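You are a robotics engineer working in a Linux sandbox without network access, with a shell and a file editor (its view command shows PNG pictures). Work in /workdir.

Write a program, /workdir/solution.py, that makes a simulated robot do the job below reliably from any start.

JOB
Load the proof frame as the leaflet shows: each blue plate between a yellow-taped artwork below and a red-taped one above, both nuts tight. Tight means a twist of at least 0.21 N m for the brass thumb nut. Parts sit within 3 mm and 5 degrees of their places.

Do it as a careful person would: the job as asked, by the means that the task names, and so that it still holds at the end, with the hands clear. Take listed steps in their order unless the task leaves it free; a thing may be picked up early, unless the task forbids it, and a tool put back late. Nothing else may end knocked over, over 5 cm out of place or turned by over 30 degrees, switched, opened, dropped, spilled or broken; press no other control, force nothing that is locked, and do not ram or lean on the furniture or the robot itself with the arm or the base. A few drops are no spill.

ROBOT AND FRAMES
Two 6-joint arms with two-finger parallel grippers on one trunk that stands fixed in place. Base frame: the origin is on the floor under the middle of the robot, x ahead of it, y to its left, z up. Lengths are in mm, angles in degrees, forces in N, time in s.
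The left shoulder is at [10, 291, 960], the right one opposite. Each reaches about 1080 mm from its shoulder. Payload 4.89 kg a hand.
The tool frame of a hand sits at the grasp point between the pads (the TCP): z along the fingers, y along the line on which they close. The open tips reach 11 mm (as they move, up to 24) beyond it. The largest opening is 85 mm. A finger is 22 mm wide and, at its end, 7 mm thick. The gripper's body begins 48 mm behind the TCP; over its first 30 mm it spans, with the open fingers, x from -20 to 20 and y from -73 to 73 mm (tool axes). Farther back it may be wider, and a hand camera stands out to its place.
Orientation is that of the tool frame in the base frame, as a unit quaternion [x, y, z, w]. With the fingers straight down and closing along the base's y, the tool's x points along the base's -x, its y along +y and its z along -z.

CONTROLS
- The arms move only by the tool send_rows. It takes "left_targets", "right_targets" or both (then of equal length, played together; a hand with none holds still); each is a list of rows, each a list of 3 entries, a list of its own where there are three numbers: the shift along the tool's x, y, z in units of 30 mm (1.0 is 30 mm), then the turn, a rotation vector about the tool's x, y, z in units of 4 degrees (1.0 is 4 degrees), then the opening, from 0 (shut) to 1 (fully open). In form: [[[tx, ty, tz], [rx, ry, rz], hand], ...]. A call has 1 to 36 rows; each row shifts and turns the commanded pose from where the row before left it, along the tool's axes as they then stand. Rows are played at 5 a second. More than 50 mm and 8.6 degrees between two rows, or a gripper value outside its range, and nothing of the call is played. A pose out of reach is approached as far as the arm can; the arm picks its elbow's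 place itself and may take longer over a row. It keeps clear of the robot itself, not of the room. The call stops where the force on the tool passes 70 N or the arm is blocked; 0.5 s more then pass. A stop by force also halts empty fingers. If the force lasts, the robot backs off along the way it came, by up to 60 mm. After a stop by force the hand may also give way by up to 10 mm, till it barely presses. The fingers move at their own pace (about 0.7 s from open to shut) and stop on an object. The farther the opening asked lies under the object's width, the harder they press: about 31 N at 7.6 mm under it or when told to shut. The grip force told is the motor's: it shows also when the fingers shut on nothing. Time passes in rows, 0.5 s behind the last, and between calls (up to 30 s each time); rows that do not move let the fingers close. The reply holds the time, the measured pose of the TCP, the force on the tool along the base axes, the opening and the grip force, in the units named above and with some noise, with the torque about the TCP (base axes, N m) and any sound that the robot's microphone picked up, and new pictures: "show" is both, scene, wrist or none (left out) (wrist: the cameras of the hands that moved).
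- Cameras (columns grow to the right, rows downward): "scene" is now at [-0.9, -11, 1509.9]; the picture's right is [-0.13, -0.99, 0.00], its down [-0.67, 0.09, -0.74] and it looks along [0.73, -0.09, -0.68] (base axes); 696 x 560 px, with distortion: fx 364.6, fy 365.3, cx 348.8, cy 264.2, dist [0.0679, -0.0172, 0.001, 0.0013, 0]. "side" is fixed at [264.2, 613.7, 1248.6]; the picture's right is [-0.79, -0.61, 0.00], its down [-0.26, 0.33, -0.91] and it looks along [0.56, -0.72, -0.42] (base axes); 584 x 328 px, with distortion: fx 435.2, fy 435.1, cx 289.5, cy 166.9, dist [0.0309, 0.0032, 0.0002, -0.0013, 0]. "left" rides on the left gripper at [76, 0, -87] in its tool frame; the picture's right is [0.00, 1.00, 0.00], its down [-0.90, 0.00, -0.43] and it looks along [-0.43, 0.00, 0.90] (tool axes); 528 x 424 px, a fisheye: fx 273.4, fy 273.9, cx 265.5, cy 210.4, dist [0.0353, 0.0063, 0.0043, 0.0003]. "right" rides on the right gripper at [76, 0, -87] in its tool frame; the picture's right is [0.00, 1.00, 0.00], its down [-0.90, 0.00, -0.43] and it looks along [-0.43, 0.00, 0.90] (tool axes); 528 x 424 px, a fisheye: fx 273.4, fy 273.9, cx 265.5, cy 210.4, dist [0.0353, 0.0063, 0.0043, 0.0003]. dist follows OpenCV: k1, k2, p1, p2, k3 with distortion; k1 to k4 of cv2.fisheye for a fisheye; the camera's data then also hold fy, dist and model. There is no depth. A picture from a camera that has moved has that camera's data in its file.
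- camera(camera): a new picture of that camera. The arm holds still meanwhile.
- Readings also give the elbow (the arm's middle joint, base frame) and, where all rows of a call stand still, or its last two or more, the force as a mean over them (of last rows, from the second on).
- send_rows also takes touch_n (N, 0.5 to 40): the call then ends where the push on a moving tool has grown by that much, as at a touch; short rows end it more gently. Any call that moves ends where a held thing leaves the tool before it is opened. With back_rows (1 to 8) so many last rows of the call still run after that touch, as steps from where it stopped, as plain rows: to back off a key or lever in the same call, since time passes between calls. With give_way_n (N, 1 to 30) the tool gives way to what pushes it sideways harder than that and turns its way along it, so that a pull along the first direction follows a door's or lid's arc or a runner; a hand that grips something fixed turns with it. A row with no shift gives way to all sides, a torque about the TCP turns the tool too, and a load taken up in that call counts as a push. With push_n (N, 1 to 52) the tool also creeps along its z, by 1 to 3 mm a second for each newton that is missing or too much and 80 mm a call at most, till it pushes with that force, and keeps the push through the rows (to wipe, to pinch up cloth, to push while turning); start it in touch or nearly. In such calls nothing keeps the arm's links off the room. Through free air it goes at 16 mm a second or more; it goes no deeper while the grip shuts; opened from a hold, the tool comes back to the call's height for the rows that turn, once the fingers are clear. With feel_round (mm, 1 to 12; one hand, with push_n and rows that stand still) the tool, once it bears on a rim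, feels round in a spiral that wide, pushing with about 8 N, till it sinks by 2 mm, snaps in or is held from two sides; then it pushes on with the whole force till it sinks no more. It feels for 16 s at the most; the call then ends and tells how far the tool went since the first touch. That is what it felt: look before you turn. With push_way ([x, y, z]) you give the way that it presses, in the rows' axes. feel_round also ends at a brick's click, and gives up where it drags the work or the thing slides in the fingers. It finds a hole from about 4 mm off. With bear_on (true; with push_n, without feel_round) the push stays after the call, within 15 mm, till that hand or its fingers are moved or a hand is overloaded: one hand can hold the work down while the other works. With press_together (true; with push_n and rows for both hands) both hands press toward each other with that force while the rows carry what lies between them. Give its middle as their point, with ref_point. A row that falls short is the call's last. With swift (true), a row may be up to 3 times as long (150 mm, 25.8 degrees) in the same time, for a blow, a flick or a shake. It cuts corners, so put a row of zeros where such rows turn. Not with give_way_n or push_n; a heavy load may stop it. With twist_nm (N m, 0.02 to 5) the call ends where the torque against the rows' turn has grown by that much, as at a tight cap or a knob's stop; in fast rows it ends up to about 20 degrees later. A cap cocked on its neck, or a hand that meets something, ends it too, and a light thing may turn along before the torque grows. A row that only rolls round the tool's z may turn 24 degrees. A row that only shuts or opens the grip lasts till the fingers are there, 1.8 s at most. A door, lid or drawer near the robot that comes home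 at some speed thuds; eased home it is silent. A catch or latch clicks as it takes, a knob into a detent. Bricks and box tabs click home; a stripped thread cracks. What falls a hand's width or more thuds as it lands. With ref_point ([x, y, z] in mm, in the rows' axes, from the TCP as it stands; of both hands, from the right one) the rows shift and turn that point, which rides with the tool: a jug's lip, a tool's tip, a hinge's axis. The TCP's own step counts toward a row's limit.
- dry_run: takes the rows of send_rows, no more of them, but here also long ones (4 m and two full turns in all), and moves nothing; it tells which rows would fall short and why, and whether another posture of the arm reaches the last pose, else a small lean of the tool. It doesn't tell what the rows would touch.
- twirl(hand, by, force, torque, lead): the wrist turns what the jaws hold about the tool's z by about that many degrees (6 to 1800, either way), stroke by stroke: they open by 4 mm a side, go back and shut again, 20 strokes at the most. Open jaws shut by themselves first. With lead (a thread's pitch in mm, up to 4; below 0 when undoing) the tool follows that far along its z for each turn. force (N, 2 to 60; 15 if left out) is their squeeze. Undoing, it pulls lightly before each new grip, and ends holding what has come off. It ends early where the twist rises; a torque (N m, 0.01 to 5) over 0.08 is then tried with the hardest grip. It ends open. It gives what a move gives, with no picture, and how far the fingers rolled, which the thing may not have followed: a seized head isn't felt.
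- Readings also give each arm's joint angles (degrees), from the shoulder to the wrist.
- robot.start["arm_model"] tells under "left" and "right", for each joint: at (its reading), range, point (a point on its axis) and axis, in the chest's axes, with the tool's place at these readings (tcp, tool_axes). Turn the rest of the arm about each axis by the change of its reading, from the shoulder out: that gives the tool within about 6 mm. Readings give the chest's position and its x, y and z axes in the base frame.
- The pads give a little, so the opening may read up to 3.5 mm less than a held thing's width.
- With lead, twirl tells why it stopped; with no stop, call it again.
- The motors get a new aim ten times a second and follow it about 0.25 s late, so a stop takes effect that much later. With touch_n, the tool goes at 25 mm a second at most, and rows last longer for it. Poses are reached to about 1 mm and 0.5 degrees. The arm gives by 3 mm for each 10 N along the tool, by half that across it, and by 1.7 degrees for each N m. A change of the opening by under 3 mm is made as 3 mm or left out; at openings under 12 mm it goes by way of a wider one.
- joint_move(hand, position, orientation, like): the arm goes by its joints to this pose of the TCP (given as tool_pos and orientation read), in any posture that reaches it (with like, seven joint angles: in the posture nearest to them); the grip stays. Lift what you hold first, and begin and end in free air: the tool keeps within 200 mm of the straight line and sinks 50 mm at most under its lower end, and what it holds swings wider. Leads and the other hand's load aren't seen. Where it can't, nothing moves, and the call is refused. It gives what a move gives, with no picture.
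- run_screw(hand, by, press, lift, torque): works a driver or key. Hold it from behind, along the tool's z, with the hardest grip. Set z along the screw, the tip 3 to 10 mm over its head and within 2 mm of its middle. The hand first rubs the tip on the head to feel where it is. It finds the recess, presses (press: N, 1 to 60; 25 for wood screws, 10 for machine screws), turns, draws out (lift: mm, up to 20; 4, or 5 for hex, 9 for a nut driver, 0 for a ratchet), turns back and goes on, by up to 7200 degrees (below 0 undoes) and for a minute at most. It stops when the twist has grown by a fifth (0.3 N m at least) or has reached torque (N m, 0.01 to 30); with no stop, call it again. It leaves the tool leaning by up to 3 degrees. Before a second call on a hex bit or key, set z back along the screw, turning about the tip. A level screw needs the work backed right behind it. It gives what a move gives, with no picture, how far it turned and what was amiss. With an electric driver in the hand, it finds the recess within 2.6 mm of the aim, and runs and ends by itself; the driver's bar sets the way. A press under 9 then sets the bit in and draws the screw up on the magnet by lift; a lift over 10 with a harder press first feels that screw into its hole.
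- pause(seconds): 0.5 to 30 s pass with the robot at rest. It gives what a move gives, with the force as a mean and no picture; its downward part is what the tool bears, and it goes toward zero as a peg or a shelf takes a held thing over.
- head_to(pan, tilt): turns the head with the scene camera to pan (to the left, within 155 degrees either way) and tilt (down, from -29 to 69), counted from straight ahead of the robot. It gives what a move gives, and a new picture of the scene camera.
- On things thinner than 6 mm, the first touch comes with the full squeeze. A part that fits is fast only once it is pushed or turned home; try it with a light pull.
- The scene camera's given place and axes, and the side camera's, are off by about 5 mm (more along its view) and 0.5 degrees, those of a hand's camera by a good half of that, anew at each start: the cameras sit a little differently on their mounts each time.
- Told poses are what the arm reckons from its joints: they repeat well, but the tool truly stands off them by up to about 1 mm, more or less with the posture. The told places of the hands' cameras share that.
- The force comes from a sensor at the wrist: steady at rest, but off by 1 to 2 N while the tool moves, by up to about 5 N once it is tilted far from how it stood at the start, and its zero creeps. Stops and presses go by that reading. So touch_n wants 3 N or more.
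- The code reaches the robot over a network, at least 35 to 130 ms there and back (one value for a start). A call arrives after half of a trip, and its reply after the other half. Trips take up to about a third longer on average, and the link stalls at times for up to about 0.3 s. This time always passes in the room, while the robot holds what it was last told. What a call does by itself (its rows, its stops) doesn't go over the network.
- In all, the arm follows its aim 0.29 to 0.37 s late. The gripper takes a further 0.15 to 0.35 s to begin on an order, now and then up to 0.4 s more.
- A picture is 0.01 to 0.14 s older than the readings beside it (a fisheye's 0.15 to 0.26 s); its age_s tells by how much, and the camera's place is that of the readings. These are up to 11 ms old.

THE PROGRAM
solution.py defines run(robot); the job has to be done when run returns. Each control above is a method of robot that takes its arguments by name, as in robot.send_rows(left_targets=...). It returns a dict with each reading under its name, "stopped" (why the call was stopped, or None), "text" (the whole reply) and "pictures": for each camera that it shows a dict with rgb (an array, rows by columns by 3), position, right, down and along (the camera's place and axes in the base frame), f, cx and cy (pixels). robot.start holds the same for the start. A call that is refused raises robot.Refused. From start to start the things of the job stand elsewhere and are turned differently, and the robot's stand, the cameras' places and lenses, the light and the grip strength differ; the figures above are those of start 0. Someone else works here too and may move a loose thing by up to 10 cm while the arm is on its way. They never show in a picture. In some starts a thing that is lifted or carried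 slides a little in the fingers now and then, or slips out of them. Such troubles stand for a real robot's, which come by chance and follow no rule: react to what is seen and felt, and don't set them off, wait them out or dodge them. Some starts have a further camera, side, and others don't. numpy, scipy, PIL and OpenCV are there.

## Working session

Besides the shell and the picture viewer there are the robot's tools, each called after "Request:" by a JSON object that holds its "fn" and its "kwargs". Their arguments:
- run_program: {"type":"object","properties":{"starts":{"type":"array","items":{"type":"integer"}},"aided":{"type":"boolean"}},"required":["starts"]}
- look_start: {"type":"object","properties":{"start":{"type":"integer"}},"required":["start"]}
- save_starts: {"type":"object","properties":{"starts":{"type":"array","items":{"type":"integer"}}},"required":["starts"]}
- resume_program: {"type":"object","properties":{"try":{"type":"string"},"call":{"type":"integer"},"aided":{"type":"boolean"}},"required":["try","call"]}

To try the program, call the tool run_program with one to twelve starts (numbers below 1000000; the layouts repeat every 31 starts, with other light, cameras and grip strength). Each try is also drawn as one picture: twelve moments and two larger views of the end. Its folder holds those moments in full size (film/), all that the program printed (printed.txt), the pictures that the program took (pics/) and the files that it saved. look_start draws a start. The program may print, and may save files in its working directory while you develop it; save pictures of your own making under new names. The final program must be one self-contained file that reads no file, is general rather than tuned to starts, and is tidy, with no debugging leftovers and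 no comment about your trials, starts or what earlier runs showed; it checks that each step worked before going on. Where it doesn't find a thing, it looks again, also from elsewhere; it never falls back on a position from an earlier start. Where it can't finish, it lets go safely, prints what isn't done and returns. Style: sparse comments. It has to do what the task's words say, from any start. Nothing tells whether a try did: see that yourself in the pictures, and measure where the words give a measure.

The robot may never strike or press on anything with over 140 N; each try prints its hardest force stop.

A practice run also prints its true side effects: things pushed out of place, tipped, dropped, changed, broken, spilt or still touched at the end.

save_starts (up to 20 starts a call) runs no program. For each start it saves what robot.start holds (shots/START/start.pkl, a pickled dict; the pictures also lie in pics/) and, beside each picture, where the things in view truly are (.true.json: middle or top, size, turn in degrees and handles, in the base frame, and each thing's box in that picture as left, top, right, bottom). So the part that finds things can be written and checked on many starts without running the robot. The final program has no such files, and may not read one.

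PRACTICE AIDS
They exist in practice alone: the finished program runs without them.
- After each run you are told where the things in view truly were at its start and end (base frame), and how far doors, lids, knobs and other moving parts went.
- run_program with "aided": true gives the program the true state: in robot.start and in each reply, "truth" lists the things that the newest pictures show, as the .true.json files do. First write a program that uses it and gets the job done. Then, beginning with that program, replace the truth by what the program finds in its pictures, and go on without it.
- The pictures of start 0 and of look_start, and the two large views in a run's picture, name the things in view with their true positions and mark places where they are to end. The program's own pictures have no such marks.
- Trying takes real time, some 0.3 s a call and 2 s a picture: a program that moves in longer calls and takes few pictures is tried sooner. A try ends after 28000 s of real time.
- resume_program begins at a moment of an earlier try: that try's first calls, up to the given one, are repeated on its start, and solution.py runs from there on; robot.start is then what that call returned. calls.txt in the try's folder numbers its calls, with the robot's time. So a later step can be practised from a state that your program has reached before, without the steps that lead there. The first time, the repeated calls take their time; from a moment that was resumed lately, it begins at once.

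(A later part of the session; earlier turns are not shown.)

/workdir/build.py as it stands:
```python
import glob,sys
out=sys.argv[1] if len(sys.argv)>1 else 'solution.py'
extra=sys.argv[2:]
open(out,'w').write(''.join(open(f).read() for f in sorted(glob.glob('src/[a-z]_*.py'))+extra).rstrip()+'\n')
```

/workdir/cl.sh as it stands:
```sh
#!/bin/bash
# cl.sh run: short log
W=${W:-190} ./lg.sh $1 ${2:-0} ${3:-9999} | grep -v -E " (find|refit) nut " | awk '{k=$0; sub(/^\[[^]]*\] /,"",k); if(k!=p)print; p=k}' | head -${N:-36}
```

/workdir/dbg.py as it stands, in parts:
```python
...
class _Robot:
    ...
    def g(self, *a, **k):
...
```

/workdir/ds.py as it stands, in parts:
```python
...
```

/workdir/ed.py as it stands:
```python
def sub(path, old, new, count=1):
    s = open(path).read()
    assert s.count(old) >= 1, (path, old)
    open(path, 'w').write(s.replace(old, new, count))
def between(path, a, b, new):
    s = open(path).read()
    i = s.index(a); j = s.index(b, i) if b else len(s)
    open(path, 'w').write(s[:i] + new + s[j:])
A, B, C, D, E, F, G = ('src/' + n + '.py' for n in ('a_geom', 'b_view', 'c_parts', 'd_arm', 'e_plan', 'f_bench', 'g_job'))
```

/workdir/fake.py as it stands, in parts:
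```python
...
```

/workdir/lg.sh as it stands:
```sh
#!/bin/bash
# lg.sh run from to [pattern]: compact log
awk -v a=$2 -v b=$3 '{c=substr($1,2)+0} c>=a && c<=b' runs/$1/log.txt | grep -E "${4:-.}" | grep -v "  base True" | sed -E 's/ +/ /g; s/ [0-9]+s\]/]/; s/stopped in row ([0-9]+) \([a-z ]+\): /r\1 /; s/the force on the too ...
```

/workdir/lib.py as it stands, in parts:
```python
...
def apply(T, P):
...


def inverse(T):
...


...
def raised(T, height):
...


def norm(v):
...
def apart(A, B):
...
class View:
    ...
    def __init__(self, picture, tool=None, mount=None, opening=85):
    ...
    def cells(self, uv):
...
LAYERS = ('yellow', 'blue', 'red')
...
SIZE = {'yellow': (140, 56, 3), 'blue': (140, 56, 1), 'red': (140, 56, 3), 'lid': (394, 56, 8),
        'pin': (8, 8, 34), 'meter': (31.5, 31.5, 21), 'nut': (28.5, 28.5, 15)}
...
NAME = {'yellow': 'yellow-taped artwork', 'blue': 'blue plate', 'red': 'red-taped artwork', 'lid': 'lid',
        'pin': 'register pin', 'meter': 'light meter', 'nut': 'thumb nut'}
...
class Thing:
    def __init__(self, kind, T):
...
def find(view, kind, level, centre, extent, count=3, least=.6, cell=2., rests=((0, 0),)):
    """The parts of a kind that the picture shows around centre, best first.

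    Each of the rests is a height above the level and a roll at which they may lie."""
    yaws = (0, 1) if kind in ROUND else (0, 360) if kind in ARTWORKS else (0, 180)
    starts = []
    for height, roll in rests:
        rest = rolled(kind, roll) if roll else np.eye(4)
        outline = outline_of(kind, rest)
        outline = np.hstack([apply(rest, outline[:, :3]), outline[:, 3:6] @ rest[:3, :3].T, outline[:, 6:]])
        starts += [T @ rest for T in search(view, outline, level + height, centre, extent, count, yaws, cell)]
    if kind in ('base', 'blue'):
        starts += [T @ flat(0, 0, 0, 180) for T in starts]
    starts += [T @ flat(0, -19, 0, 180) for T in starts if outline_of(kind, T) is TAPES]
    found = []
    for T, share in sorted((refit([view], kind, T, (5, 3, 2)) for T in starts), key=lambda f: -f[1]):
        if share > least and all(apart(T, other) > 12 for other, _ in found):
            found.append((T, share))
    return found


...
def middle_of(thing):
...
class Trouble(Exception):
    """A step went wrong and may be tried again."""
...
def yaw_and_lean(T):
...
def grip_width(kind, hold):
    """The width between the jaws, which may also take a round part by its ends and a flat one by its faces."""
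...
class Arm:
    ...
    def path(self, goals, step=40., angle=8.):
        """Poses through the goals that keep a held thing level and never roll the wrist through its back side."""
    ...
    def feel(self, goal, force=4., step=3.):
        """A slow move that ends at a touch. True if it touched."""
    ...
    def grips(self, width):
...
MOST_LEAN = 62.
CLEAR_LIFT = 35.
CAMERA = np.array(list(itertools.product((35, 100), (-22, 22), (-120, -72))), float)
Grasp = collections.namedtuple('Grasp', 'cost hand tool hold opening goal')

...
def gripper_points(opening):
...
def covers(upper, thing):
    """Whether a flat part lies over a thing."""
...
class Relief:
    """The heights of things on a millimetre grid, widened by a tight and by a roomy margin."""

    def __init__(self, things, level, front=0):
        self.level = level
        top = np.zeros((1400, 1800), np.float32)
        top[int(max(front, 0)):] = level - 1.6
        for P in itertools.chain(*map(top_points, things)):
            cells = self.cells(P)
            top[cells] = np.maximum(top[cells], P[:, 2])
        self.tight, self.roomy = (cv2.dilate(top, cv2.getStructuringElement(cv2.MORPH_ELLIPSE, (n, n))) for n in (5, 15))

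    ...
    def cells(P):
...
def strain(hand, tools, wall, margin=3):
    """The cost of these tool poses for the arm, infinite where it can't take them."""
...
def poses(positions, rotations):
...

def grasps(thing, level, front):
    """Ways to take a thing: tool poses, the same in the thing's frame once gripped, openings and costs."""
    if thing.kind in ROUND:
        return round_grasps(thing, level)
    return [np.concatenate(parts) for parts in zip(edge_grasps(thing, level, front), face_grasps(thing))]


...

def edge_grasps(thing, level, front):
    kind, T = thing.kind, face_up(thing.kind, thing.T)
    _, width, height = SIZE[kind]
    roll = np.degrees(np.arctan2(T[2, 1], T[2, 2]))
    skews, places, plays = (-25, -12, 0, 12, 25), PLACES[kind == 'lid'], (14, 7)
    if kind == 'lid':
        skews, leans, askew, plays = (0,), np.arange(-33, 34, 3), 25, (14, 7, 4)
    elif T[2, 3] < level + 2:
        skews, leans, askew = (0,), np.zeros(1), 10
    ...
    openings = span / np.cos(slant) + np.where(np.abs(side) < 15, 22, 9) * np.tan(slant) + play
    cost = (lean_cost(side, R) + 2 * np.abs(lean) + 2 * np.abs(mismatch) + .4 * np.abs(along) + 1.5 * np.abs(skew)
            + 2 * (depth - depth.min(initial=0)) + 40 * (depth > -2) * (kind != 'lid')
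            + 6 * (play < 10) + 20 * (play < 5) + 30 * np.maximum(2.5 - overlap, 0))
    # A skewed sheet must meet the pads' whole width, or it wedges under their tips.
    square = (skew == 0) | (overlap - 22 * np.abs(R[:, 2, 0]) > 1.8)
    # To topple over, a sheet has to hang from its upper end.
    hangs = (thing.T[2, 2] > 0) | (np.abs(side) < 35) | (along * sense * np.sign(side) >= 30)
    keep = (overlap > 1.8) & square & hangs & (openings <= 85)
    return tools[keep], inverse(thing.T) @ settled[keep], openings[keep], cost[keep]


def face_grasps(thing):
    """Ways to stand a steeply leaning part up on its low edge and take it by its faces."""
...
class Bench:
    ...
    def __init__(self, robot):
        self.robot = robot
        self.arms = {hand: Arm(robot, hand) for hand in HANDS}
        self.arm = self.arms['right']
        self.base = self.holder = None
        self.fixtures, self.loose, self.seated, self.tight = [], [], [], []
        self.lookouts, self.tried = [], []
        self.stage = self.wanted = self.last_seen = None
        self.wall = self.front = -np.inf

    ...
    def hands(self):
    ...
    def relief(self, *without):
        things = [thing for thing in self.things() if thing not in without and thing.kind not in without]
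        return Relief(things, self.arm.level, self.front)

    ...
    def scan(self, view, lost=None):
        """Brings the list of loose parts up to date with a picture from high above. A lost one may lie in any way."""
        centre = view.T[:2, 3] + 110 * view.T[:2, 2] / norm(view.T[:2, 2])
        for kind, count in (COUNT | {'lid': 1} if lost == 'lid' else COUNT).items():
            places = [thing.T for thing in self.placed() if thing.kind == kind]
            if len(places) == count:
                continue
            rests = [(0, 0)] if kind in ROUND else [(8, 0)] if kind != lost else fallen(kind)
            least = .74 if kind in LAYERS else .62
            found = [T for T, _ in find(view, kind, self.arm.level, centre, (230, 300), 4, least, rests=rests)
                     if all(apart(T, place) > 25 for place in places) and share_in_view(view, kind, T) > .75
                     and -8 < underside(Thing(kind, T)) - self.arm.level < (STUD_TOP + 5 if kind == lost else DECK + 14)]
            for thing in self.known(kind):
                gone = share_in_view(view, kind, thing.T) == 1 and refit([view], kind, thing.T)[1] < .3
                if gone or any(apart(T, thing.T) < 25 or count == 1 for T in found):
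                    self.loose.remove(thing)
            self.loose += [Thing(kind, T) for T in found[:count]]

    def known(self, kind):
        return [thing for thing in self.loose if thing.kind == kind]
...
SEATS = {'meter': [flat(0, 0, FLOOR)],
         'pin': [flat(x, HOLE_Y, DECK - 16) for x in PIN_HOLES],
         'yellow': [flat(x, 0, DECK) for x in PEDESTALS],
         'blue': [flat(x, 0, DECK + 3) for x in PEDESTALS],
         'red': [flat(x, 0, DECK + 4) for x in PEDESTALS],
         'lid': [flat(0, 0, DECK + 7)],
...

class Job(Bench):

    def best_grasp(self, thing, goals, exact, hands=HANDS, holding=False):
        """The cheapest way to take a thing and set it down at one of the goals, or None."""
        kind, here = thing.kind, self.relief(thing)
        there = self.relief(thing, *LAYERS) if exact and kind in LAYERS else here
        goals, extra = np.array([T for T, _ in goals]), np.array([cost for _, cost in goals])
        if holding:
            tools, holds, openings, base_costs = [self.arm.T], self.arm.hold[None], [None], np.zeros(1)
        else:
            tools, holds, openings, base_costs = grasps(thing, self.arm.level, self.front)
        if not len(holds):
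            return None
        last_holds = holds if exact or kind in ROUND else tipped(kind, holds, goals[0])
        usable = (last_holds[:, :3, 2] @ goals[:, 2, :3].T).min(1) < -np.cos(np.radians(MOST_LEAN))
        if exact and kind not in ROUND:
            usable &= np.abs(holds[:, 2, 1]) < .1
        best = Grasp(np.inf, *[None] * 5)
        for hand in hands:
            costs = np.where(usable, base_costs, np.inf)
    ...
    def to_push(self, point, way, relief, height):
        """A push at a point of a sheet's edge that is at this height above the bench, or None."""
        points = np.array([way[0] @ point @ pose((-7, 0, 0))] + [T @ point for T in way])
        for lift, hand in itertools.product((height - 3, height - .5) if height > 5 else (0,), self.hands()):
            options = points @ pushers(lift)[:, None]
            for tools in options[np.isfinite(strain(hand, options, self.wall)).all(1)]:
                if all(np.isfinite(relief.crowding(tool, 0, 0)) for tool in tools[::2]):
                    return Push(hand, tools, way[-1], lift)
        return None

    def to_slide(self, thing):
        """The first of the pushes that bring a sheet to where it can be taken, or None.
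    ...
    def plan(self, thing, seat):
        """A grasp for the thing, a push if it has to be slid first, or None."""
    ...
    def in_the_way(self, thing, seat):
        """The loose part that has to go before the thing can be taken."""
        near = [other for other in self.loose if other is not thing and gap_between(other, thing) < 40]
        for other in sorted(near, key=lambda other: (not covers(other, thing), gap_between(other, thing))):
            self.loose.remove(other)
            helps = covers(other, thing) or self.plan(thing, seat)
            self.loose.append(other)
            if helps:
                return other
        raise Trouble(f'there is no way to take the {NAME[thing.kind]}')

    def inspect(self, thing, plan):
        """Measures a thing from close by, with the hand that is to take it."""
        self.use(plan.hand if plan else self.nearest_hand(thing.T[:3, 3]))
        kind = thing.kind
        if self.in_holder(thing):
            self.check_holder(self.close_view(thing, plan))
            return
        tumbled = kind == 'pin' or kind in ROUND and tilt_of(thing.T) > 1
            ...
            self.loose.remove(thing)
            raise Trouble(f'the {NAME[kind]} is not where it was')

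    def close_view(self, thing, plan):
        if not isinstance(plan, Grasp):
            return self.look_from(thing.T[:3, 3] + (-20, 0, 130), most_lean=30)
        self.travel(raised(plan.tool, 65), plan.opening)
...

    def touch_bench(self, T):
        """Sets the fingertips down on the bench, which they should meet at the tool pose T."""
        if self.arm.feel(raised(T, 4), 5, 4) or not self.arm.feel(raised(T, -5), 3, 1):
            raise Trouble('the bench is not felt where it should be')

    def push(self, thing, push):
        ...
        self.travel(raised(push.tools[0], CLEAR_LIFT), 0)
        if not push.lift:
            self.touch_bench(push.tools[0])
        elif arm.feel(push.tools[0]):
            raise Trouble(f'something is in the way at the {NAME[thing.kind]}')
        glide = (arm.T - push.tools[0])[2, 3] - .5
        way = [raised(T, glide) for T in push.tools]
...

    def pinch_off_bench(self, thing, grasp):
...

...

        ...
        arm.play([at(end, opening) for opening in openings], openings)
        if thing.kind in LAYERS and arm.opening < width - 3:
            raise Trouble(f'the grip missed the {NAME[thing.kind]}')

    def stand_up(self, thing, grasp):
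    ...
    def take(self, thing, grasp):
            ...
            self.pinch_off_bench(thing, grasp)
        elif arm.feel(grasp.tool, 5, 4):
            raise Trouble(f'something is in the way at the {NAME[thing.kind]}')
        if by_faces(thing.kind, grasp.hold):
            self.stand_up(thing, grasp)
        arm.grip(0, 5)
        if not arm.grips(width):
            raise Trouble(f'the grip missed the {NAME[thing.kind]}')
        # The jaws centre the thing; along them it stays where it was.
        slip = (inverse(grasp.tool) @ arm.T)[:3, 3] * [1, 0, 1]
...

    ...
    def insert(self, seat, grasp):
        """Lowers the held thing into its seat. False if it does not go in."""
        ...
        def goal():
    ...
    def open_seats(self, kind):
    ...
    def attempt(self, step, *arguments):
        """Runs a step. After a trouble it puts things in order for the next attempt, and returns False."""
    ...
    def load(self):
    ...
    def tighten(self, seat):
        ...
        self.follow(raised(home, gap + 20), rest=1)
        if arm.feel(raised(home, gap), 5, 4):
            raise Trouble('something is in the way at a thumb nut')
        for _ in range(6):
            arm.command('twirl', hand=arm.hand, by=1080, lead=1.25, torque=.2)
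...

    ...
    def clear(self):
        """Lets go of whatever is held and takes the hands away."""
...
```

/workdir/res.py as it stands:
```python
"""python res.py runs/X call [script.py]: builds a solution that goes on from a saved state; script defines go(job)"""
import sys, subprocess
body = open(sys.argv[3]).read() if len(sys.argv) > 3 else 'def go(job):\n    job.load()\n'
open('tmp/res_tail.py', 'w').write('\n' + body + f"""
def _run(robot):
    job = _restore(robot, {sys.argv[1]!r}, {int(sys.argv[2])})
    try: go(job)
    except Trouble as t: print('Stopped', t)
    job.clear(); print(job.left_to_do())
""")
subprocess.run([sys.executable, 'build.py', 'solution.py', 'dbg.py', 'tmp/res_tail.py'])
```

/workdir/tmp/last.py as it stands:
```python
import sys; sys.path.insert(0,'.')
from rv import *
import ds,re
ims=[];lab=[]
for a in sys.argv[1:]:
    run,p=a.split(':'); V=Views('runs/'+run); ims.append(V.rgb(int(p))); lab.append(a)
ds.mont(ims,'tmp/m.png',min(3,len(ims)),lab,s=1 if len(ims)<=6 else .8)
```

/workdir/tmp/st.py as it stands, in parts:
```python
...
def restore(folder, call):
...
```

```bash
cd /workdir && W=170 ./lg.sh 034_start13 130 252 | grep -v -E "find (nut|red|blue)|refit (nut|red|blue)" | cut -c1-170 | head -50; python tmp/last.py 034_start13:39 034_start13:44 034_start13:47 034_start13:50 034_start13:59 048_start13:6
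```

```text
[133 p38] refit yellow [ 926 -503.6 783.4] y-91.7 t0.5 d [-0.2 0 0.2] [0.6 0.1 0.1] 1.0
[133 p38] refit yellow [ 926 -503.6 783.4] y-91.7 t0.5 d [-0.2 0 0.2] [0.6 0.1 0.1] 1.0
[133 p38] took yellow op 56.1 hold [-5.7 0.1 16.5]
[136 p38] INJECTED DROP yellow [ 837.3 -272.2 837.4]
[136 p38] TROUBLE dropped
[136 p38] RECOVER
[140 p39] find yellow ['[ 872.7 -352.1 748.1] y-102.1 t19.2 s0.93']
[140 p39] == bring yellow
[140 p39] PUSH yellow [ 872.7 -352.1 748.1] y-102.1 t19.2 -> right [ 821.8 -400.9 765.6] y8 l[21.8 3 ] goal [ 877.9 -353.9 739.4] y-97.6 t0.0
[142 p40] refit yellow [ 872.4 -351.8 748.4] y-102.2 t19.3 d [-0.1 -0.5 0.2] [-0.1 0 -0.1] 0.93
[142 p40] PUSH yellow [ 872.4 -351.8 748.4] y-102.2 t19.3 -> right [ 821.3 -400.6 765.6] y8 l[21.8 3 ] goal [ 877.5 -353.8 739.4] y-97.6 t0.0
[146 p40] {'touch_n': 3} [821.2, -400.6, 766.3] F [0.9, 0.5, -0.3] op 0 r6 touch
[151 p41] refit yellow [ 881.3 -353.9 747.1] y-97.4 t15.6 d [-0.4 3.8 7.6] [-15.6 -0.1 0.2] 0.93
[151 p41] PUSH yellow [ 881.3 -353.9 747.1] y-97.4 t15.6 -> right [ 840.5 -378.9 765.6] y-7 l[21.8 -2.8] goal [ 899.9 -357.8 739.4] y-85.2 t0.0
[155 p41] {'touch_n': 3} [841.1, -378.9, 766] F [1.3, 0.1, -0.5] op 0 r6 touch
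[160 p42] refit yellow [ 902.1 -355.8 739.5] y-88.9 t0.4 d [-1.9 2.4 0.1] [ 0.4 0.2 -3.7] 0.98
[160 p42] plan yellow [ 902.1 -355.8 739.5] y-88.9 t0.4 -> right c28 [ 902.4 -370.8 759.2] y91 l[0 0] o70 hold[14.9 0.1 19.8] goal [ 819.2 -232.6 768.4] y-92.3 t0 end [ 8
[164 p42] {'touch_n': 3} [902.7, -370.9, 756.4] F [-0.3, -0.1, 0.6] op 70.3 r8 touch
[169 p43] refit yellow [ 901.7 -356.3 769.9] y-88.9 t0.3 d [ 0.1 0 0.2] [-0.3 0.1 0 ] 0.91
[169 p43] refit yellow [ 901.7 -356.3 769.9] y-88.9 t0.3 d [ 0.1 0 0.2] [-0.3 0.1 0 ] 0.91
[169 p43] took yellow op 56.1 hold [14.9 0 20.3]
[173 p44] refit yellow [ 820.3 -234.8 803.6] y-92.9 t0.2 d [0.1 0.1 0 ] [ 0.2 -0.2 -0.1] 0.8
[173 p44] refit yellow [ 820.3 -234.8 803.6] y-92.9 t0.2 d [0.1 0.1 0 ] [ 0.2 -0.2 -0.1] 0.8
[175 p44] {'touch_n': 4.5} [820.3, -252.1, 813.4] F [-0.7, -2, -1] op 56.1 r5 touch
[176 p44] {'push_n': 9, 'feel_round': 3.5} [815.2, -258.6, 801.5] F [-1.1, 0.7, 1.2] op 56.1 r6 it sank and bears again, or is held from two sides
[179 p45] refit yellow [ 820.2 -236.1 802.2] y-92.5 t1.2 d [ 0 0 -0.2] [ 0.3 -1 0.1] 0.82
[179 p45] refit yellow [ 820.2 -236.1 802.2] y-92.5 t1.1 d [ 0 0 -0.2] [ 0.3 -1 0.1] 0.83
[181 p45] {'touch_n': 4.5} [818, -252.6, 809.1] F [-0.3, -2.4, -0.7] op 56.1 r8 touch
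[185 p46] refit yellow [ 819.6 -234.8 803.6] y-92.6 t1.4 d [ 0.1 0 -0.2] [ 0.3 -1.3 -0.1] 0.86
[185 p46] refit yellow [ 819.6 -234.8 803.5] y-92.6 t1.4 d [ 0 0 -0.2] [ 0.3 -1.3 -0.1] 0.85
[187 p46] {'touch_n': 4.5} [819.6, -252.3, 809.9] F [-0.7, -2.2, -1.4] op 56.1 r6 touch
[188 p46] {'push_n': 9, 'feel_round': 10} [819.3, -260.9, 801.3] F [-0.8, 0.3, 0.7] op 56.1 r6 it sank and bears again, or is held from two sides
[190 p46] insert False err [ 1.5 0.2 35.5] [-0.1 -0.1 -0.1]
[190 p46] SET ASIDE
[190 p46] TROUBLE there is no room for the yellow-taped artwork
[190 p46] RECOVER
[190 p46] SET ASIDE
[190 p46] TROUBLE there is no room for the yellow-taped artwork
[190 p46] == bring yellow
[190 p46] SWEEP ('yellow',)
[192 p47] find yellow ['[ 817.5 -233 777.6] y-92.5 t23.9 s1.00']
[192 p47] plan yellow [ 817.5 -233 777.6] y-92.5 t23.9 -> right c122 [ 817 -221.1 783.8] y86 l[-1.2 45.1] o70 hold[-11.9 1.7 6.1] goal [ 753.3 -593.7 753.4] y-90.1 t0 end
[195 p48] refit yellow [ 817.5 -233.2 778.8] y-92.3 t23.8 d [0.2 0.5 1.1] [0 0.5 0 ] 0.99
[195 p48] plan yellow [ 817.5 -233.2 778.8] y-92.3 t23.8 -> right c122 [ 817 -221.3 785.1] y86 l[-1.3 45.1] o70 hold[-11.9 1.6 6.1] goal [ 753.3 -593.7 753.4] y-90.1 t0 e
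[203 p49] refit yellow [ 817.4 -233.9 809.5] y-92.5 t25 d [0.5 0.3 0.3] [ 0.9 -0.2 -0.3] 0.96
[203 p49] refit yellow [ 817.4 -233.9 809.5] y-92.5 t25 d [0.5 0.3 0.3] [ 0.9 -0.2 -0.3] 0.96
[203 p49] took yellow op 53.1 hold [-12.3 1.4 5.9]
[203 p49] SET ASIDE
[206 p49] {'touch_n': 6} [753, -569.5, 824.2] F [-1, 6.7, -0.7] op 52.5 r1 touch
[206 p49] TROUBLE the right arm r1 touch
```

View /workdir/tmp/m.png

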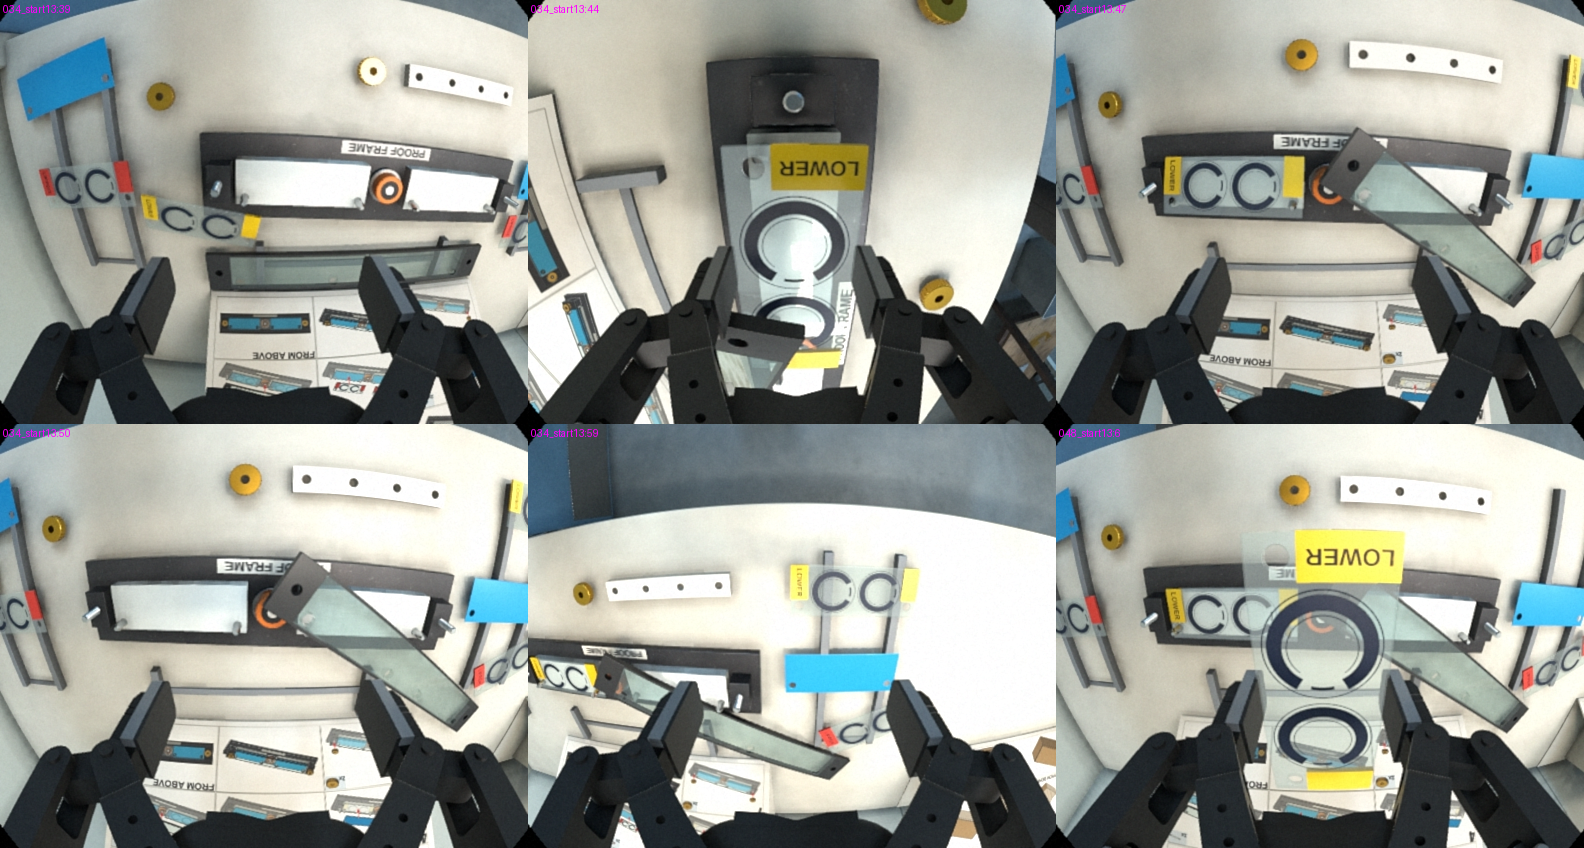

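```bash
cd /workdir && cat > tmp/go_stage.py <<'E'
def go(job):
    job.stage = next(kind for kind in SEATS if job.open_seats(kind))
    job.last_seen = job.arm.T[:3, 3]
    for _ in range(7):
        if job.open_seats(job.stage):
            job.attempt(job.bring, job.stage)
E
python res.py runs/034_start13 140 tmp/go_stage.py
```

```text
(no output)
```

Request:
{"fn": "resume_program", "kwargs": {"try": "034_start13", "call": 140}}

```text
start 13: the program ran to its end; ended at 591 s after 106 calls; force stops 0; side effects: none; picture: runs/049_start13/film.png
truly, at the start (base frame, mm): proof frame base middle [823.0, -138.0, 771.0], turned -92.0 degrees; yellow-taped lower artwork middle [689.0, 206.0, 755.0], turned -89.0 degrees; red-taped upper artwork middle [893.0, 164.0, 755.0], turned -89.0 degrees; small blue test plate middle [811.0, 168.0, 754.0], turned -90.0 degrees; register pin middle [700.0, 27.0, 757.0], turned -90.0 degrees; register pin middle [700.0, -18.0, 757.0], turned -90.0 degrees; yellow-taped lower artwork middle [926.0, -503.0, 755.0], turned -92.0 degrees; red-taped upper artwork middle [821.0, -497.0, 755.0], turned -90.0 degrees; small blue test plate middle [691.0, -505.0, 754.0], turned -81.0 degrees; register pin middle [700.0, -63.0, 757.0], turned -90.0 degrees; register pin middle [700.0, -108.0, 757.0], turned -90.0 degrees; orange light meter middle [657.0, -237.0, 750.0], turned -58.0 degrees; clear pressure lid middle [940.0, -150.0, 758.0], turned -90.0 degrees; brass thumb nut middle [701.0, -163.0, 747.0], turned -46.0 degrees; brass thumb nut middle [726.0, -380.0, 747.0], turned -96.0 degrees
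truly, at the end (base frame, mm): proof frame base middle [823.0, -138.0, 771.0], turned -92.0 degrees; yellow-taped lower artwork middle [689.0, 206.0, 755.0], turned -89.0 degrees; red-taped upper artwork middle [893.0, 164.0, 755.0], turned -89.0 degrees; small blue test plate middle [811.0, 168.0, 754.0], turned -90.0 degrees; register pin middle [845.0, 18.0, 770.0], turned -167.0 degrees; register pin middle [840.0, -105.0, 770.0], turned -47.0 degrees; yellow-taped lower artwork middle [873.0, -352.0, 751.0], turned -102.0 degrees; red-taped upper artwork middle [821.0, -497.0, 755.0], turned -90.0 degrees; small blue test plate middle [691.0, -505.0, 754.0], turned -81.0 degrees; register pin middle [838.0, -173.0, 770.0], turned -137.0 degrees; register pin middle [833.0, -294.0, 770.0], turned -62.0 degrees; orange light meter middle [823.0, -138.0, 763.0], turned 36.0 degrees; clear pressure lid middle [700.0, -95.0, 758.0], turned 91.0 degrees; brass thumb nut middle [701.0, -163.0, 748.0], turned -46.0 degrees; brass thumb nut middle [726.0, -380.0, 747.0], turned -96.0 degrees; red mesh tin middle [755.0, 690.0, 749.0], turned -90.0 degrees
Trying again: something is in the way at the yellow-taped artwork
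Trying again: something is in the way at the yellow-taped artwork
Trying again: something is in the way at the yellow-taped artwork
Trying again: something is in the way at the yellow-taped artwork
Trying again: something is in the way at the yellow-taped artwork
Trying again: something is in the way at the yellow-taped artwork
['2 x yellow-taped artwork', '2 x blue plate', '2 x red-taped artwork', '1 x lid', '2 x thumb nut', 'tightening 2 x thumb nut']
```

```bash
cd /workdir && N=70 W=170 ./cl.sh 049_start13 | grep -v -E "refit|touch"; python res.py runs/034_start12 362 tmp/go_stage.py
```

```text
[142 p2] == bring yellow
[142 p2] NO PLAN
[148 p5] NO PLAN
[148 p5] plan lid [ 940.3 -150.7 753.4] y90 t0 -> right c34 [ 940.3 -152 770.3] y-90 l[0 -6] o70 hold[-1.3 0 16.8] goal [700 -95.6 753.4] y-90 t0 end [700 -94.2 770.3] y9
[152 p7] plan lid [ 940 -150.4 753.4] y-90 t0 -> right c34 [ 940 -151.7 770.3] y-90 l[0 -6] o70 hold[ 1.3 0 16.8] goal [700 -95.6 753.4] y90 t0 end [700 -94.2 770.3] y90 
[159 p8] took lid op 56.1 hold [ 1.4 0 17.2]
[159 p8] SET ASIDE
[166 p8] == bring yellow
[166 p8] PUSH yellow [ 872.3 -352 748.6] y-102 t19.4 -> right [ 833.5 -344.2 781 ] y8 l[21.8 3.1] goal [ 896.8 -357.2 739.4] y-102 t0.0
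[173 p11] PUSH yellow [ 872.2 -351.9 748.9] y-102.1 t19.4 -> right [ 833.4 -344.1 781.4] y8 l[21.8 3 ] goal [ 896.6 -357.2 739.4] y-102.1 t0.0
[176 p11] TROUBLE something is in the way at the yellow-taped artwork
[176 p11] RECOVER
[180 p12] find yellow ['[ 872.2 -352.2 748.6] y-102.1 t19.4 s0.97']
[180 p12] find blue ['[ 691.4 -505.7 752.1] y-81.3 t0.8 s1.00']
[180 p12] find red ['[ 821.2 -498 753.1] y-89.5 t0.1 s1.00']
[180 p12] == bring yellow
[180 p12] PUSH yellow [ 872.2 -352.2 748.6] y-102.1 t19.4 -> right [ 833.4 -344.3 781.1] y8 l[21.8 3 ] goal [ 896.6 -357.4 739.4] y-102.1 t0.0
[186 p15] PUSH yellow [ 872.5 -351.8 748.9] y-102.1 t19.1 -> right [ 833.7 -344 781.2] y8 l[21.8 3 ] goal [ 897 -357.1 739.4] y-102.1 t0.0
[189 p15] TROUBLE something is in the way at the yellow-taped artwork
[189 p15] RECOVER
[193 p16] find yellow ['[ 872.6 -352.5 748.6] y-102 t19.1 s0.98']
[193 p16] find blue ['[ 691.6 -506 751.9] y-81.3 t0.9 s1.00']
[193 p16] find red ['[ 821.4 -498.4 753.1] y-89.6 t0.2 s1.00']
[193 p16] == bring yellow
[193 p16] PUSH yellow [ 872.6 -352.5 748.6] y-102 t19.1 -> right [ 833.8 -344.7 781 ] y8 l[21.8 3.1] goal [ 897.1 -357.7 739.4] y-102 t0.0
[199 p19] PUSH yellow [ 872.5 -351.9 748.8] y-102 t19.4 -> right [ 833.7 -344 781.3] y8 l[21.8 3.1] goal [ 897 -357.1 739.4] y-102 t0.0
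[202 p19] TROUBLE something is in the way at the yellow-taped artwork
[202 p19] RECOVER
[206 p20] find yellow ['[ 872.4 -352.3 748.8] y-102.2 t19.2 s0.97']
[206 p20] find blue ['[ 691.2 -505.5 752.1] y-81.4 t0.8 s1.00']
[206 p20] find red ['[ 821.1 -498.2 752.8] y-89.6 t0.3 s1.00']
[206 p20] == bring yellow
[206 p20] PUSH yellow [ 872.4 -352.3 748.8] y-102.2 t19.2 -> right [ 833.6 -344.3 781.2] y8 l[21.8 3 ] goal [ 896.8 -357.5 739.4] y-102.2 t0.0
[212 p23] PUSH yellow [ 872.6 -351.8 749.1] y-102 t19.4 -> right [ 833.7 -344 781.5] y8 l[21.8 3.1] goal [ 897 -357 739.4] y-102 t0.0
[215 p23] TROUBLE something is in the way at the yellow-taped artwork
[215 p23] RECOVER
[219 p24] find yellow ['[ 872.5 -352.1 748.7] y-102.1 t19 s0.96']
[219 p24] find blue ['[ 691.5 -505.7 751.6] y-81.3 t0.7 s1.00']
[219 p24] find red ['[ 821.4 -498.1 752.5] y-89.6 t0.2 s1.00']
[219 p24] == bring yellow
[219 p24] PUSH yellow [ 872.5 -352.1 748.7] y-102.1 t19 -> right [ 833.7 -344.3 781 ] y8 l[21.8 3 ] goal [ 897 -357.4 739.4] y-102.1 t0.0
[225 p27] PUSH yellow [ 872.6 -352 748.8] y-102.1 t19.3 -> right [ 833.7 -344.1 781.3] y8 l[21.8 3 ] goal [ 897 -357.2 739.4] y-102.1 t0.0
[228 p27] TROUBLE something is in the way at the yellow-taped artwork
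```

Request:
{"fn": "resume_program", "kwargs": {"try": "034_start12", "call": 362}}

```text
start 12: the program ran to its end; ended at 1000 s after 71 calls; force stops 0; side effects: none; picture: runs/050_start12/film.png
truly, at the start (base frame, mm): proof frame base middle [833.0, -157.0, 771.0], turned -93.0 degrees; yellow-taped lower artwork middle [673.0, 198.0, 755.0], turned -82.0 degrees; red-taped upper artwork middle [904.0, 170.0, 755.0], turned -94.0 degrees; small blue test plate middle [817.0, 205.0, 754.0], turned -91.0 degrees; register pin middle [700.0, 27.0, 757.0], turned -90.0 degrees; register pin middle [700.0, -18.0, 757.0], turned -90.0 degrees; yellow-taped lower artwork middle [908.0, -501.0, 755.0], turned -91.0 degrees; red-taped upper artwork middle [807.0, -501.0, 755.0], turned -96.0 degrees; small blue test plate middle [676.0, -468.0, 754.0], turned -94.0 degrees; register pin middle [700.0, -63.0, 757.0], turned -90.0 degrees; register pin middle [700.0, -108.0, 757.0], turned -90.0 degrees; orange light meter middle [693.0, -179.0, 750.0], turned 123.0 degrees; clear pressure lid middle [940.0, -150.0, 758.0], turned -90.0 degrees; brass thumb nut middle [710.0, -246.0, 747.0], turned -129.0 degrees; brass thumb nut middle [674.0, -326.0, 747.0], turned -87.0 degrees
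truly, at the end (base frame, mm): proof frame base middle [833.0, -157.0, 771.0], turned -93.0 degrees; yellow-taped lower artwork middle [770.0, -30.0, 749.0], turned -94.0 degrees; red-taped upper artwork middle [904.0, 170.0, 755.0], turned -94.0 degrees; small blue test plate middle [817.0, 205.0, 754.0], turned -91.0 degrees; register pin middle [858.0, -2.0, 770.0], turned 171.0 degrees; register pin middle [851.0, -124.0, 770.0], turned -48.0 degrees; yellow-taped lower artwork middle [828.0, -251.0, 770.0], turned -93.0 degrees; red-taped upper artwork middle [807.0, -501.0, 755.0], turned -96.0 degrees; small blue test plate middle [676.0, -468.0, 754.0], turned -94.0 degrees; register pin middle [847.0, -192.0, 770.0], turned -139.0 degrees; register pin middle [840.0, -314.0, 770.0], turned -63.0 degrees; orange light meter middle [833.0, -156.0, 763.0], turned -46.0 degrees; clear pressure lid middle [940.0, -150.0, 758.0], turned -90.0 degrees; brass thumb nut middle [710.0, -246.0, 747.0], turned -129.0 degrees; brass thumb nut middle [674.0, -326.0, 747.0], turned -87.0 degrees; red mesh tin middle [755.0, 690.0, 749.0], turned -90.0 degrees
Trying again: there is no way to take the yellow-taped artwork
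Trying again: there is no way to take the yellow-taped artwork
Trying again: there is no way to take the yellow-taped artwork
Trying again: there is no way to take the yellow-taped artwork
Trying again: there is no way to take the yellow-taped artwork
Trying again: there is no way to take the yellow-taped artwork
['1 x yellow-taped artwork', '2 x blue plate', '2 x red-taped artwork', '1 x lid', '2 x thumb nut', 'tightening 2 x thumb nut']
```

```bash
cd /workdir && N=70 W=170 ./cl.sh 050_start12 385 | grep -v -E "refit|touch"
```

```text
[390 p9] NO PLAN
[390 p9] TROUBLE there is no way to take the yellow-taped artwork
[390 p9] RECOVER
[392 p10] find yellow ['[ 827.7 -252 769.4] y-93.7 t0.5 s1.00', '[771.3 -30.5 747 ] y-93.7 t15.1 s0.96']
[392 p10] find blue ['[817.4 203.1 754.7] y-90.7 t0.2 s1.00', '[820.7 215.9 749.2] y-93.7 t5.7 s0.80']
[392 p10] find red ['[898 161.6 763 ] y-94.2 t1.4 s0.90']
[392 p10] == bring yellow
[392 p10] NO PLAN
[398 p13] NO PLAN
[398 p13] TROUBLE there is no way to take the yellow-taped artwork
[398 p13] RECOVER
[400 p14] find yellow ['[ 827.6 -251.7 769.4] y-93.6 t0.5 s1.00', '[771.6 -30.4 746.8] y-93.7 t14.9 s0.98']
[400 p14] find blue ['[818.1 203.6 754.3] y-90.6 t0.3 s1.00', '[821.8 216.6 748 ] y-93.4 t5.3 s0.80']
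[400 p14] find red ['[901 164.8 759.8] y-94.9 t1.2 s1.00']
[400 p14] == bring yellow
[400 p14] NO PLAN
[406 p17] NO PLAN
[406 p17] TROUBLE there is no way to take the yellow-taped artwork
[406 p17] RECOVER
[408 p18] find yellow ['[ 827.5 -251.6 769.5] y-93.6 t0.5 s1.00', '[771.5 -30.4 746.7] y-93.7 t14.9 s0.98']
[408 p18] find blue ['[817.7 203.4 754.5] y-90.7 t0.2 s1.00', '[821.6 216.9 747.8] y-93.4 t5.3 s0.79']
[408 p18] find red ['[899.5 163.6 761.5] y-94.9 t1.5 s1.00']
[408 p18] == bring yellow
[408 p18] NO PLAN
[414 p21] NO PLAN
[414 p21] TROUBLE there is no way to take the yellow-taped artwork
[414 p21] RECOVER
[416 p22] find yellow ['[ 827.8 -251.7 769.4] y-93.7 t0.5 s1.00', '[771.4 -30.5 746.8] y-93.6 t15.6 s0.95']
[416 p22] find blue ['[817.8 203.9 753.6] y-90.5 t0.3 s1.00', '[821.2 216.9 747.7] y-93.4 t5.3 s0.80']
[416 p22] find red ['[900 164.1 760.4] y-94.4 t1.2 s0.99']
[416 p22] == bring yellow
[416 p22] NO PLAN
[422 p25] NO PLAN
[422 p25] TROUBLE there is no way to take the yellow-taped artwork
[422 p25] RECOVER
[424 p26] find yellow ['[ 828 -251.5 769.8] y-93.6 t0.5 s1.00', '[771.6 -30.3 747 ] y-93.7 t15.8 s0.98']
[424 p26] find blue ['[817.6 203.7 754.1] y-90.5 t0.2 s1.00', '[820.8 216.3 748.6] y-93.5 t5.5 s0.79']
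[424 p26] find red ['[900 164.5 760.5] y-94.7 t1.3 s1.00']
[424 p26] == bring yellow
[424 p26] NO PLAN
[430 p29] NO PLAN
[430 p29] TROUBLE there is no way to take the yellow-taped artwork
[430 p29] RECOVER
[432 p30] find yellow ['[ 828 -251.4 769.7] y-93.6 t0.5 s1.00', '[771.6 -30.2 747 ] y-93.7 t14.8 s0.99']
```

```bash
cd /workdir && W=170 ./lg.sh 049_start13 173 190 touch; cat > tmp/t12.py <<'E'
from st import *
np.set_printoptions(precision=1,suppress=True)
j=restore('050_start12',392); j.stage='yellow'
print([(t.kind,t.T[:3,3].round().tolist()) for t in j.loose])
t=[t for t in j.known('yellow') if abs(t.T[1,3]+30)<10][0]
print([o.kind for o in j.loose if covers(o,t)], t.T[2,1], j.arm.level)
tools,holds,ops,costs=grasps(t,j.arm.level,j.front); r=j.relief(t); print(len(tools))
res=[]
for i in np.argsort(costs)[:4000]:
    w=grip_width('yellow',holds[i]); P=apply(tools[i],np.vstack([gripper_points(round(ops[i])),gripper_points(round(w))])); g=P[:,2]-r.tight[r.cells(P)]
    res.append((round(g.min(),1),(apply(inverse(j.base.T),P[g.argmin()])).round(1).tolist(),yaw_and_lean(tools[i]),round(ops[i]),round(costs[i])))
for x in sorted(res,key=lambda x:-x[0])[:6]: print(x)
print(j.to_slide(t))
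E
timeout 500 python tmp/t12.py | sed 's/np.float64//g; s/array//g'; python tmp/last.py 049_start13:9 049_start13:10 050_start12:8
```

```text
[176 p11] {'touch_n': 4.0} [833.7, -345.1, 791.5] F [1.1, -2, -1.1] op 0 r11 touch
[189 p15] {'touch_n': 4.0} [833.6, -344.6, 792.8] F [1, 0.4, -0.3] op 0 r10 touch
[('lid', [941.0, -151.0, 754.0]), ('blue', [677.0, -468.0, 752.0]), ('red', [807.0, -502.0, 752.0]), ('red', [904.0, 169.0, 755.0]), ('nut', [674.0, -327.0, 740.0]), ('nut', [710.0, -247.0, 740.0]), ('yellow', [771.0, -31.0, 747.0]), ('blue', [817.0, 203.0, 755.0]), ('blue', [821.0, 216.0, 749.0])]
[] 0.2608569606790084 739.8542349373104
2240
((-4.2), [-140.2, -41.3, 8.8], ((86.28825816062958), ([-8. ,  0.5])), 70, 54)
((-4.2), [-118.2, -41.5, 8.8], ((-93.71174183937042), ([-8. ,  0.5])), 70, 54)
((-4.2), [-140.1, -41.3, 8.8], ((86.14839040385404), ([-7.9,  2.5])), 70, 56)
((-4.2), [-118.3, -41.5, 8.8], ((-93.57187408259487), ([-8.1, -1.5])), 70, 56)
((-4.2), [-126.2, -41.4, 8.8], ((-93.71174183937042), ([-8. ,  0.5])), 70, 56)
((-4.2), [-148.2, -41.3, 8.8], ((86.28825816062958), ([-8. ,  0.5])), 70, 56)
None
```

View /workdir/tmp/m.png

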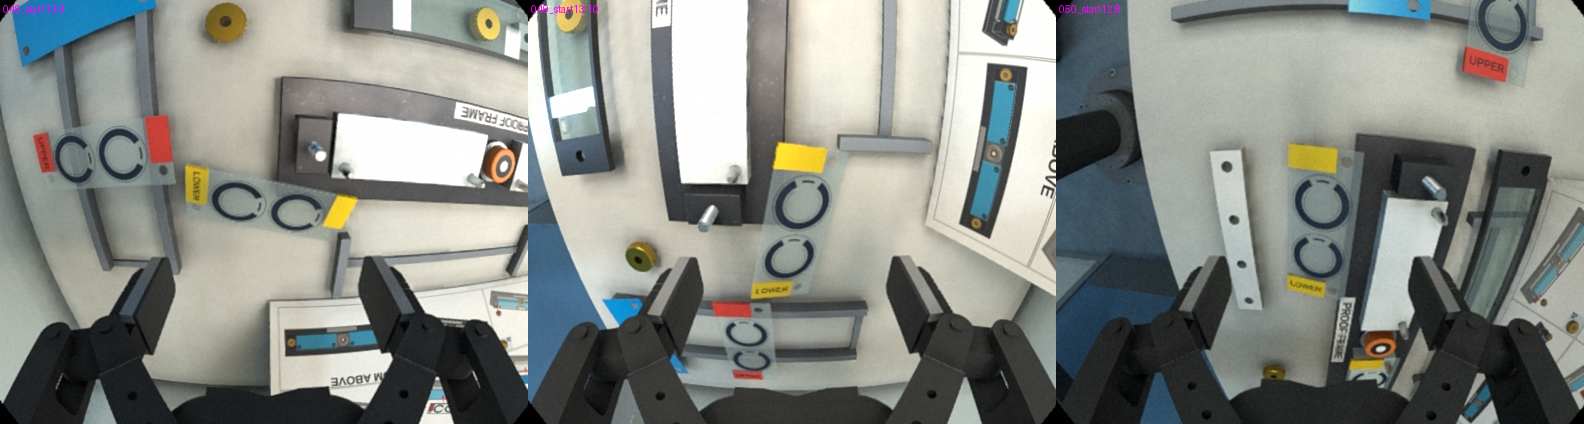

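```bash
cd /workdir && cat > tmp/p7.py <<'E'
import sys; sys.path.insert(0,'.')
from ed import *
sub(C, "all(apart(T, other) > 12 for other, _ in found)", "all(apart(T, other) > 22 for other, _ in found)")
sub(E, "    def __init__(self, things, level, front=0):", "    def __init__(self, things, level, front=0, margin=MARGIN):")
sub(E, "        self.tight, self.roomy = (cv2.dilate(top, cv2.getStructuringElement(cv2.MORPH_ELLIPSE, (n, n))) for n in (5, 15))",
 "        self.tight, self.roomy = (cv2.dilate(top, cv2.getStructuringElement(cv2.MORPH_ELLIPSE, (2 * r + 1,) * 2))\n                                  for r in (margin, 7))")
sub(E, "CLEAR_LIFT = 35.\n", "CLEAR_LIFT = 35.\nMARGIN = 2\n")
sub(E, "def grasps(thing, level, front):", "def grasps(thing, level, front, margin=MARGIN):")
sub(E, "zip(edge_grasps(thing, level, front), face_grasps(thing))", "zip(edge_grasps(thing, level, front, margin), face_grasps(thing))")
sub(E, "def edge_grasps(thing, level, front):", "def edge_grasps(thing, level, front, margin):")
sub(E, "keep = (overlap > 1.8) & square", "keep = (overlap > .8 + margin / 2) & square")
sub(F, "return Relief(things, self.arm.level, self.front)", "return Relief(things, self.arm.level, self.front, self.margin)")
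sub(F, "        self.lookouts, self.tried = [], []\n", "        self.lookouts, self.tried, self.failed = [], [], []\n        self.margin = MARGIN\n")
sub(G, "grasps(thing, self.arm.level, self.front)\n        if not len(holds)", "grasps(thing, self.arm.level, self.front, self.margin)\n            base_costs = base_costs + 40 * self.failures(tools)\n        if not len(holds)")
sub(G, '''class Job(Bench):

''', '''class Job(Bench):

    def failures(self, tools):
        """How often the hand has failed at about these poses."""
        return sum((norm(tools[:, :3, 3] - T[:3, 3]) < 10) & ((tools[:, :3, :3] * T[:3, :3]).sum((1, 2)) > 2.96)
                   for T in self.failed)

    def fail(self, tool, reason):
        self.failed.append(tool)
        raise Trouble(reason)

''')
sub(G, "itertools.product((height - 3, height - .5) if height > 5 else (0,), self.hands())", "itertools.product((height - 3, height - .5, 0) if height > 5 else (0,), self.hands())")
sub(G, "            for tools in options[np.isfinite(strain(hand, options, self.wall)).all(1)]:", "            usable = np.isfinite(strain(hand, options, self.wall)).all(1) & (self.failures(options[:, 0]) == 0)\n            for tools in options[usable]:")
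sub(G, "        raise Trouble(f'there is no way to take the {NAME[thing.kind]}')", "        self.margin = 0\n        raise Trouble(f'there is no safe way to take the {NAME[thing.kind]}')")
sub(G, '''            raise Trouble(f'the {NAME[kind]} is not where it was')
''', '''            raise Trouble(f'the {NAME[kind]} is not where it was')
        for twin in self.known(kind):
            if twin is not thing and norm(middle_of(twin) - middle_of(thing)) < .4 * SIZE[kind][1]:
                self.loose.remove(twin)
''')
sub(G, '''    def touch_bench(self, T):
        """Sets the fingertips down on the bench, which they should meet at the tool pose T."""
        if self.arm.feel(raised(T, 4), 5, 4) or not self.arm.feel(raised(T, -5), 3, 1):
            raise Trouble('the bench is not felt where it should be')
''', '''    def descend(self, T):
        if self.arm.feel(T, 5, 4):
            self.fail(T, 'something is in the way of the fingers')

    def touch_bench(self, T):
        """Sets the fingertips down on the bench, which they should meet at the tool pose T."""
        self.descend(raised(T, 4))
        if not self.arm.feel(raised(T, -5), 3, 1):
            self.fail(T, 'the bench is not felt where it should be')
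''')
sub(G, '''        if not push.lift:
            self.touch_bench(push.tools[0])
        elif arm.feel(push.tools[0]):
            raise Trouble(f'something is in the way at the {NAME[thing.kind]}')
''', '''        if push.lift:
            self.descend(push.tools[0])
        else:
            self.touch_bench(push.tools[0])
''')
sub(G, '''        elif arm.feel(grasp.tool, 5, 4):
            raise Trouble(f'something is in the way at the {NAME[thing.kind]}')
''', '''        else:
            self.descend(grasp.tool)
''')
sub(G, '''        if thing.kind in LAYERS and arm.opening < width - 3:
            raise Trouble(f'the grip missed the {NAME[thing.kind]}')
''', '''        if thing.kind in LAYERS and arm.opening < width - 3:
            self.fail(grasp.tool, f'the grip missed the {NAME[thing.kind]}')
''')
sub(G, '''        if not arm.grips(width):
            raise Trouble(f'the grip missed the {NAME[thing.kind]}')
''', '''        if not arm.grips(width):
            self.fail(grasp.tool, f'the grip missed the {NAME[thing.kind]}')
''')
sub(G, '''        self.loose.remove(thing)
        if apply(grasp.tool''', '''        self.loose.remove(thing)
        self.margin = MARGIN
        if apply(grasp.tool''')
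sub(G, '''        self.loose.remove(thing)
        self.seated.append((kind, seat))
''', '''        self.loose.remove(thing)
        self.seated.append((kind, seat))
        self.failed.clear()
''')
sub(G, '''        if arm.feel(raised(home, gap), 5, 4):
            raise Trouble('something is in the way at a thumb nut')
''', '''        self.descend(raised(home, gap))
''')
E
python tmp/p7.py; python build.py lib.py; cat > tmp/t12.py <<'E'
from st import *
np.set_printoptions(precision=1,suppress=True)
def show(g): print(g and ((g.hand,round(g.cost),g.tool[:3,3],yaw_and_lean(g.tool),round(g.opening),g.goal[:3,3]) if isinstance(g,Grasp) else (g.hand,g.tools[0][:3,3],yaw_and_lean(g.tools[0]),g.goal[:3,3],g.lift)))
j=restore('050_start12',392); j.stage='yellow'; j.margin=0
t=[t for t in j.known('yellow') if abs(t.T[1,3]+30)<10][0]
show(j.plan(t,SEATS['yellow'][0]))
T15,T6=pickle.load(open('tmp/lids.pkl','rb'))
j=restore('040_start6',365); j.stage='lid'; t=Thing('lid',T6); j.loose.append(t); j.margin=0
show(j.plan(t,SEATS['lid'][0]))
j=restore('049_start13',180); j.stage='yellow'
t=[t for t in j.known('yellow') if t.T[1,3]<-300][0]
for _ in range(3):
    g=j.plan(t,SEATS['yellow'][0]); show(g); j.failed.append(g.tools[0])
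E
timeout 500 python tmp/t12.py | sed 's/np.float64//g; s/array//g'
```

```text
None
('right', 160, ([ 930.1, -233.4,  770.9]), ((-93.9098014509041), ([ 10.4, -35.3])), 61, ([ 750.3, -144.9,  753.1]))
('right', ([ 833.4, -344.3,  781.1]), ((7.920051944889308), ([21.8,  3. ])), ([ 896.6, -357.4,  739.4]), (15.427499299217061))
('right', ([ 872.9, -263. ,  778.3]), ((-102.07994805511072), ([-0.8, -3.9])), ([ 871.8, -376.4,  739.4]), (14.350483290026318))
('right', ([ 872.9, -263. ,  778.3]), ((77.92005194488928), ([-0.8, -3.9])), ([ 871.8, -376.4,  739.4]), (14.350483290026318))
```

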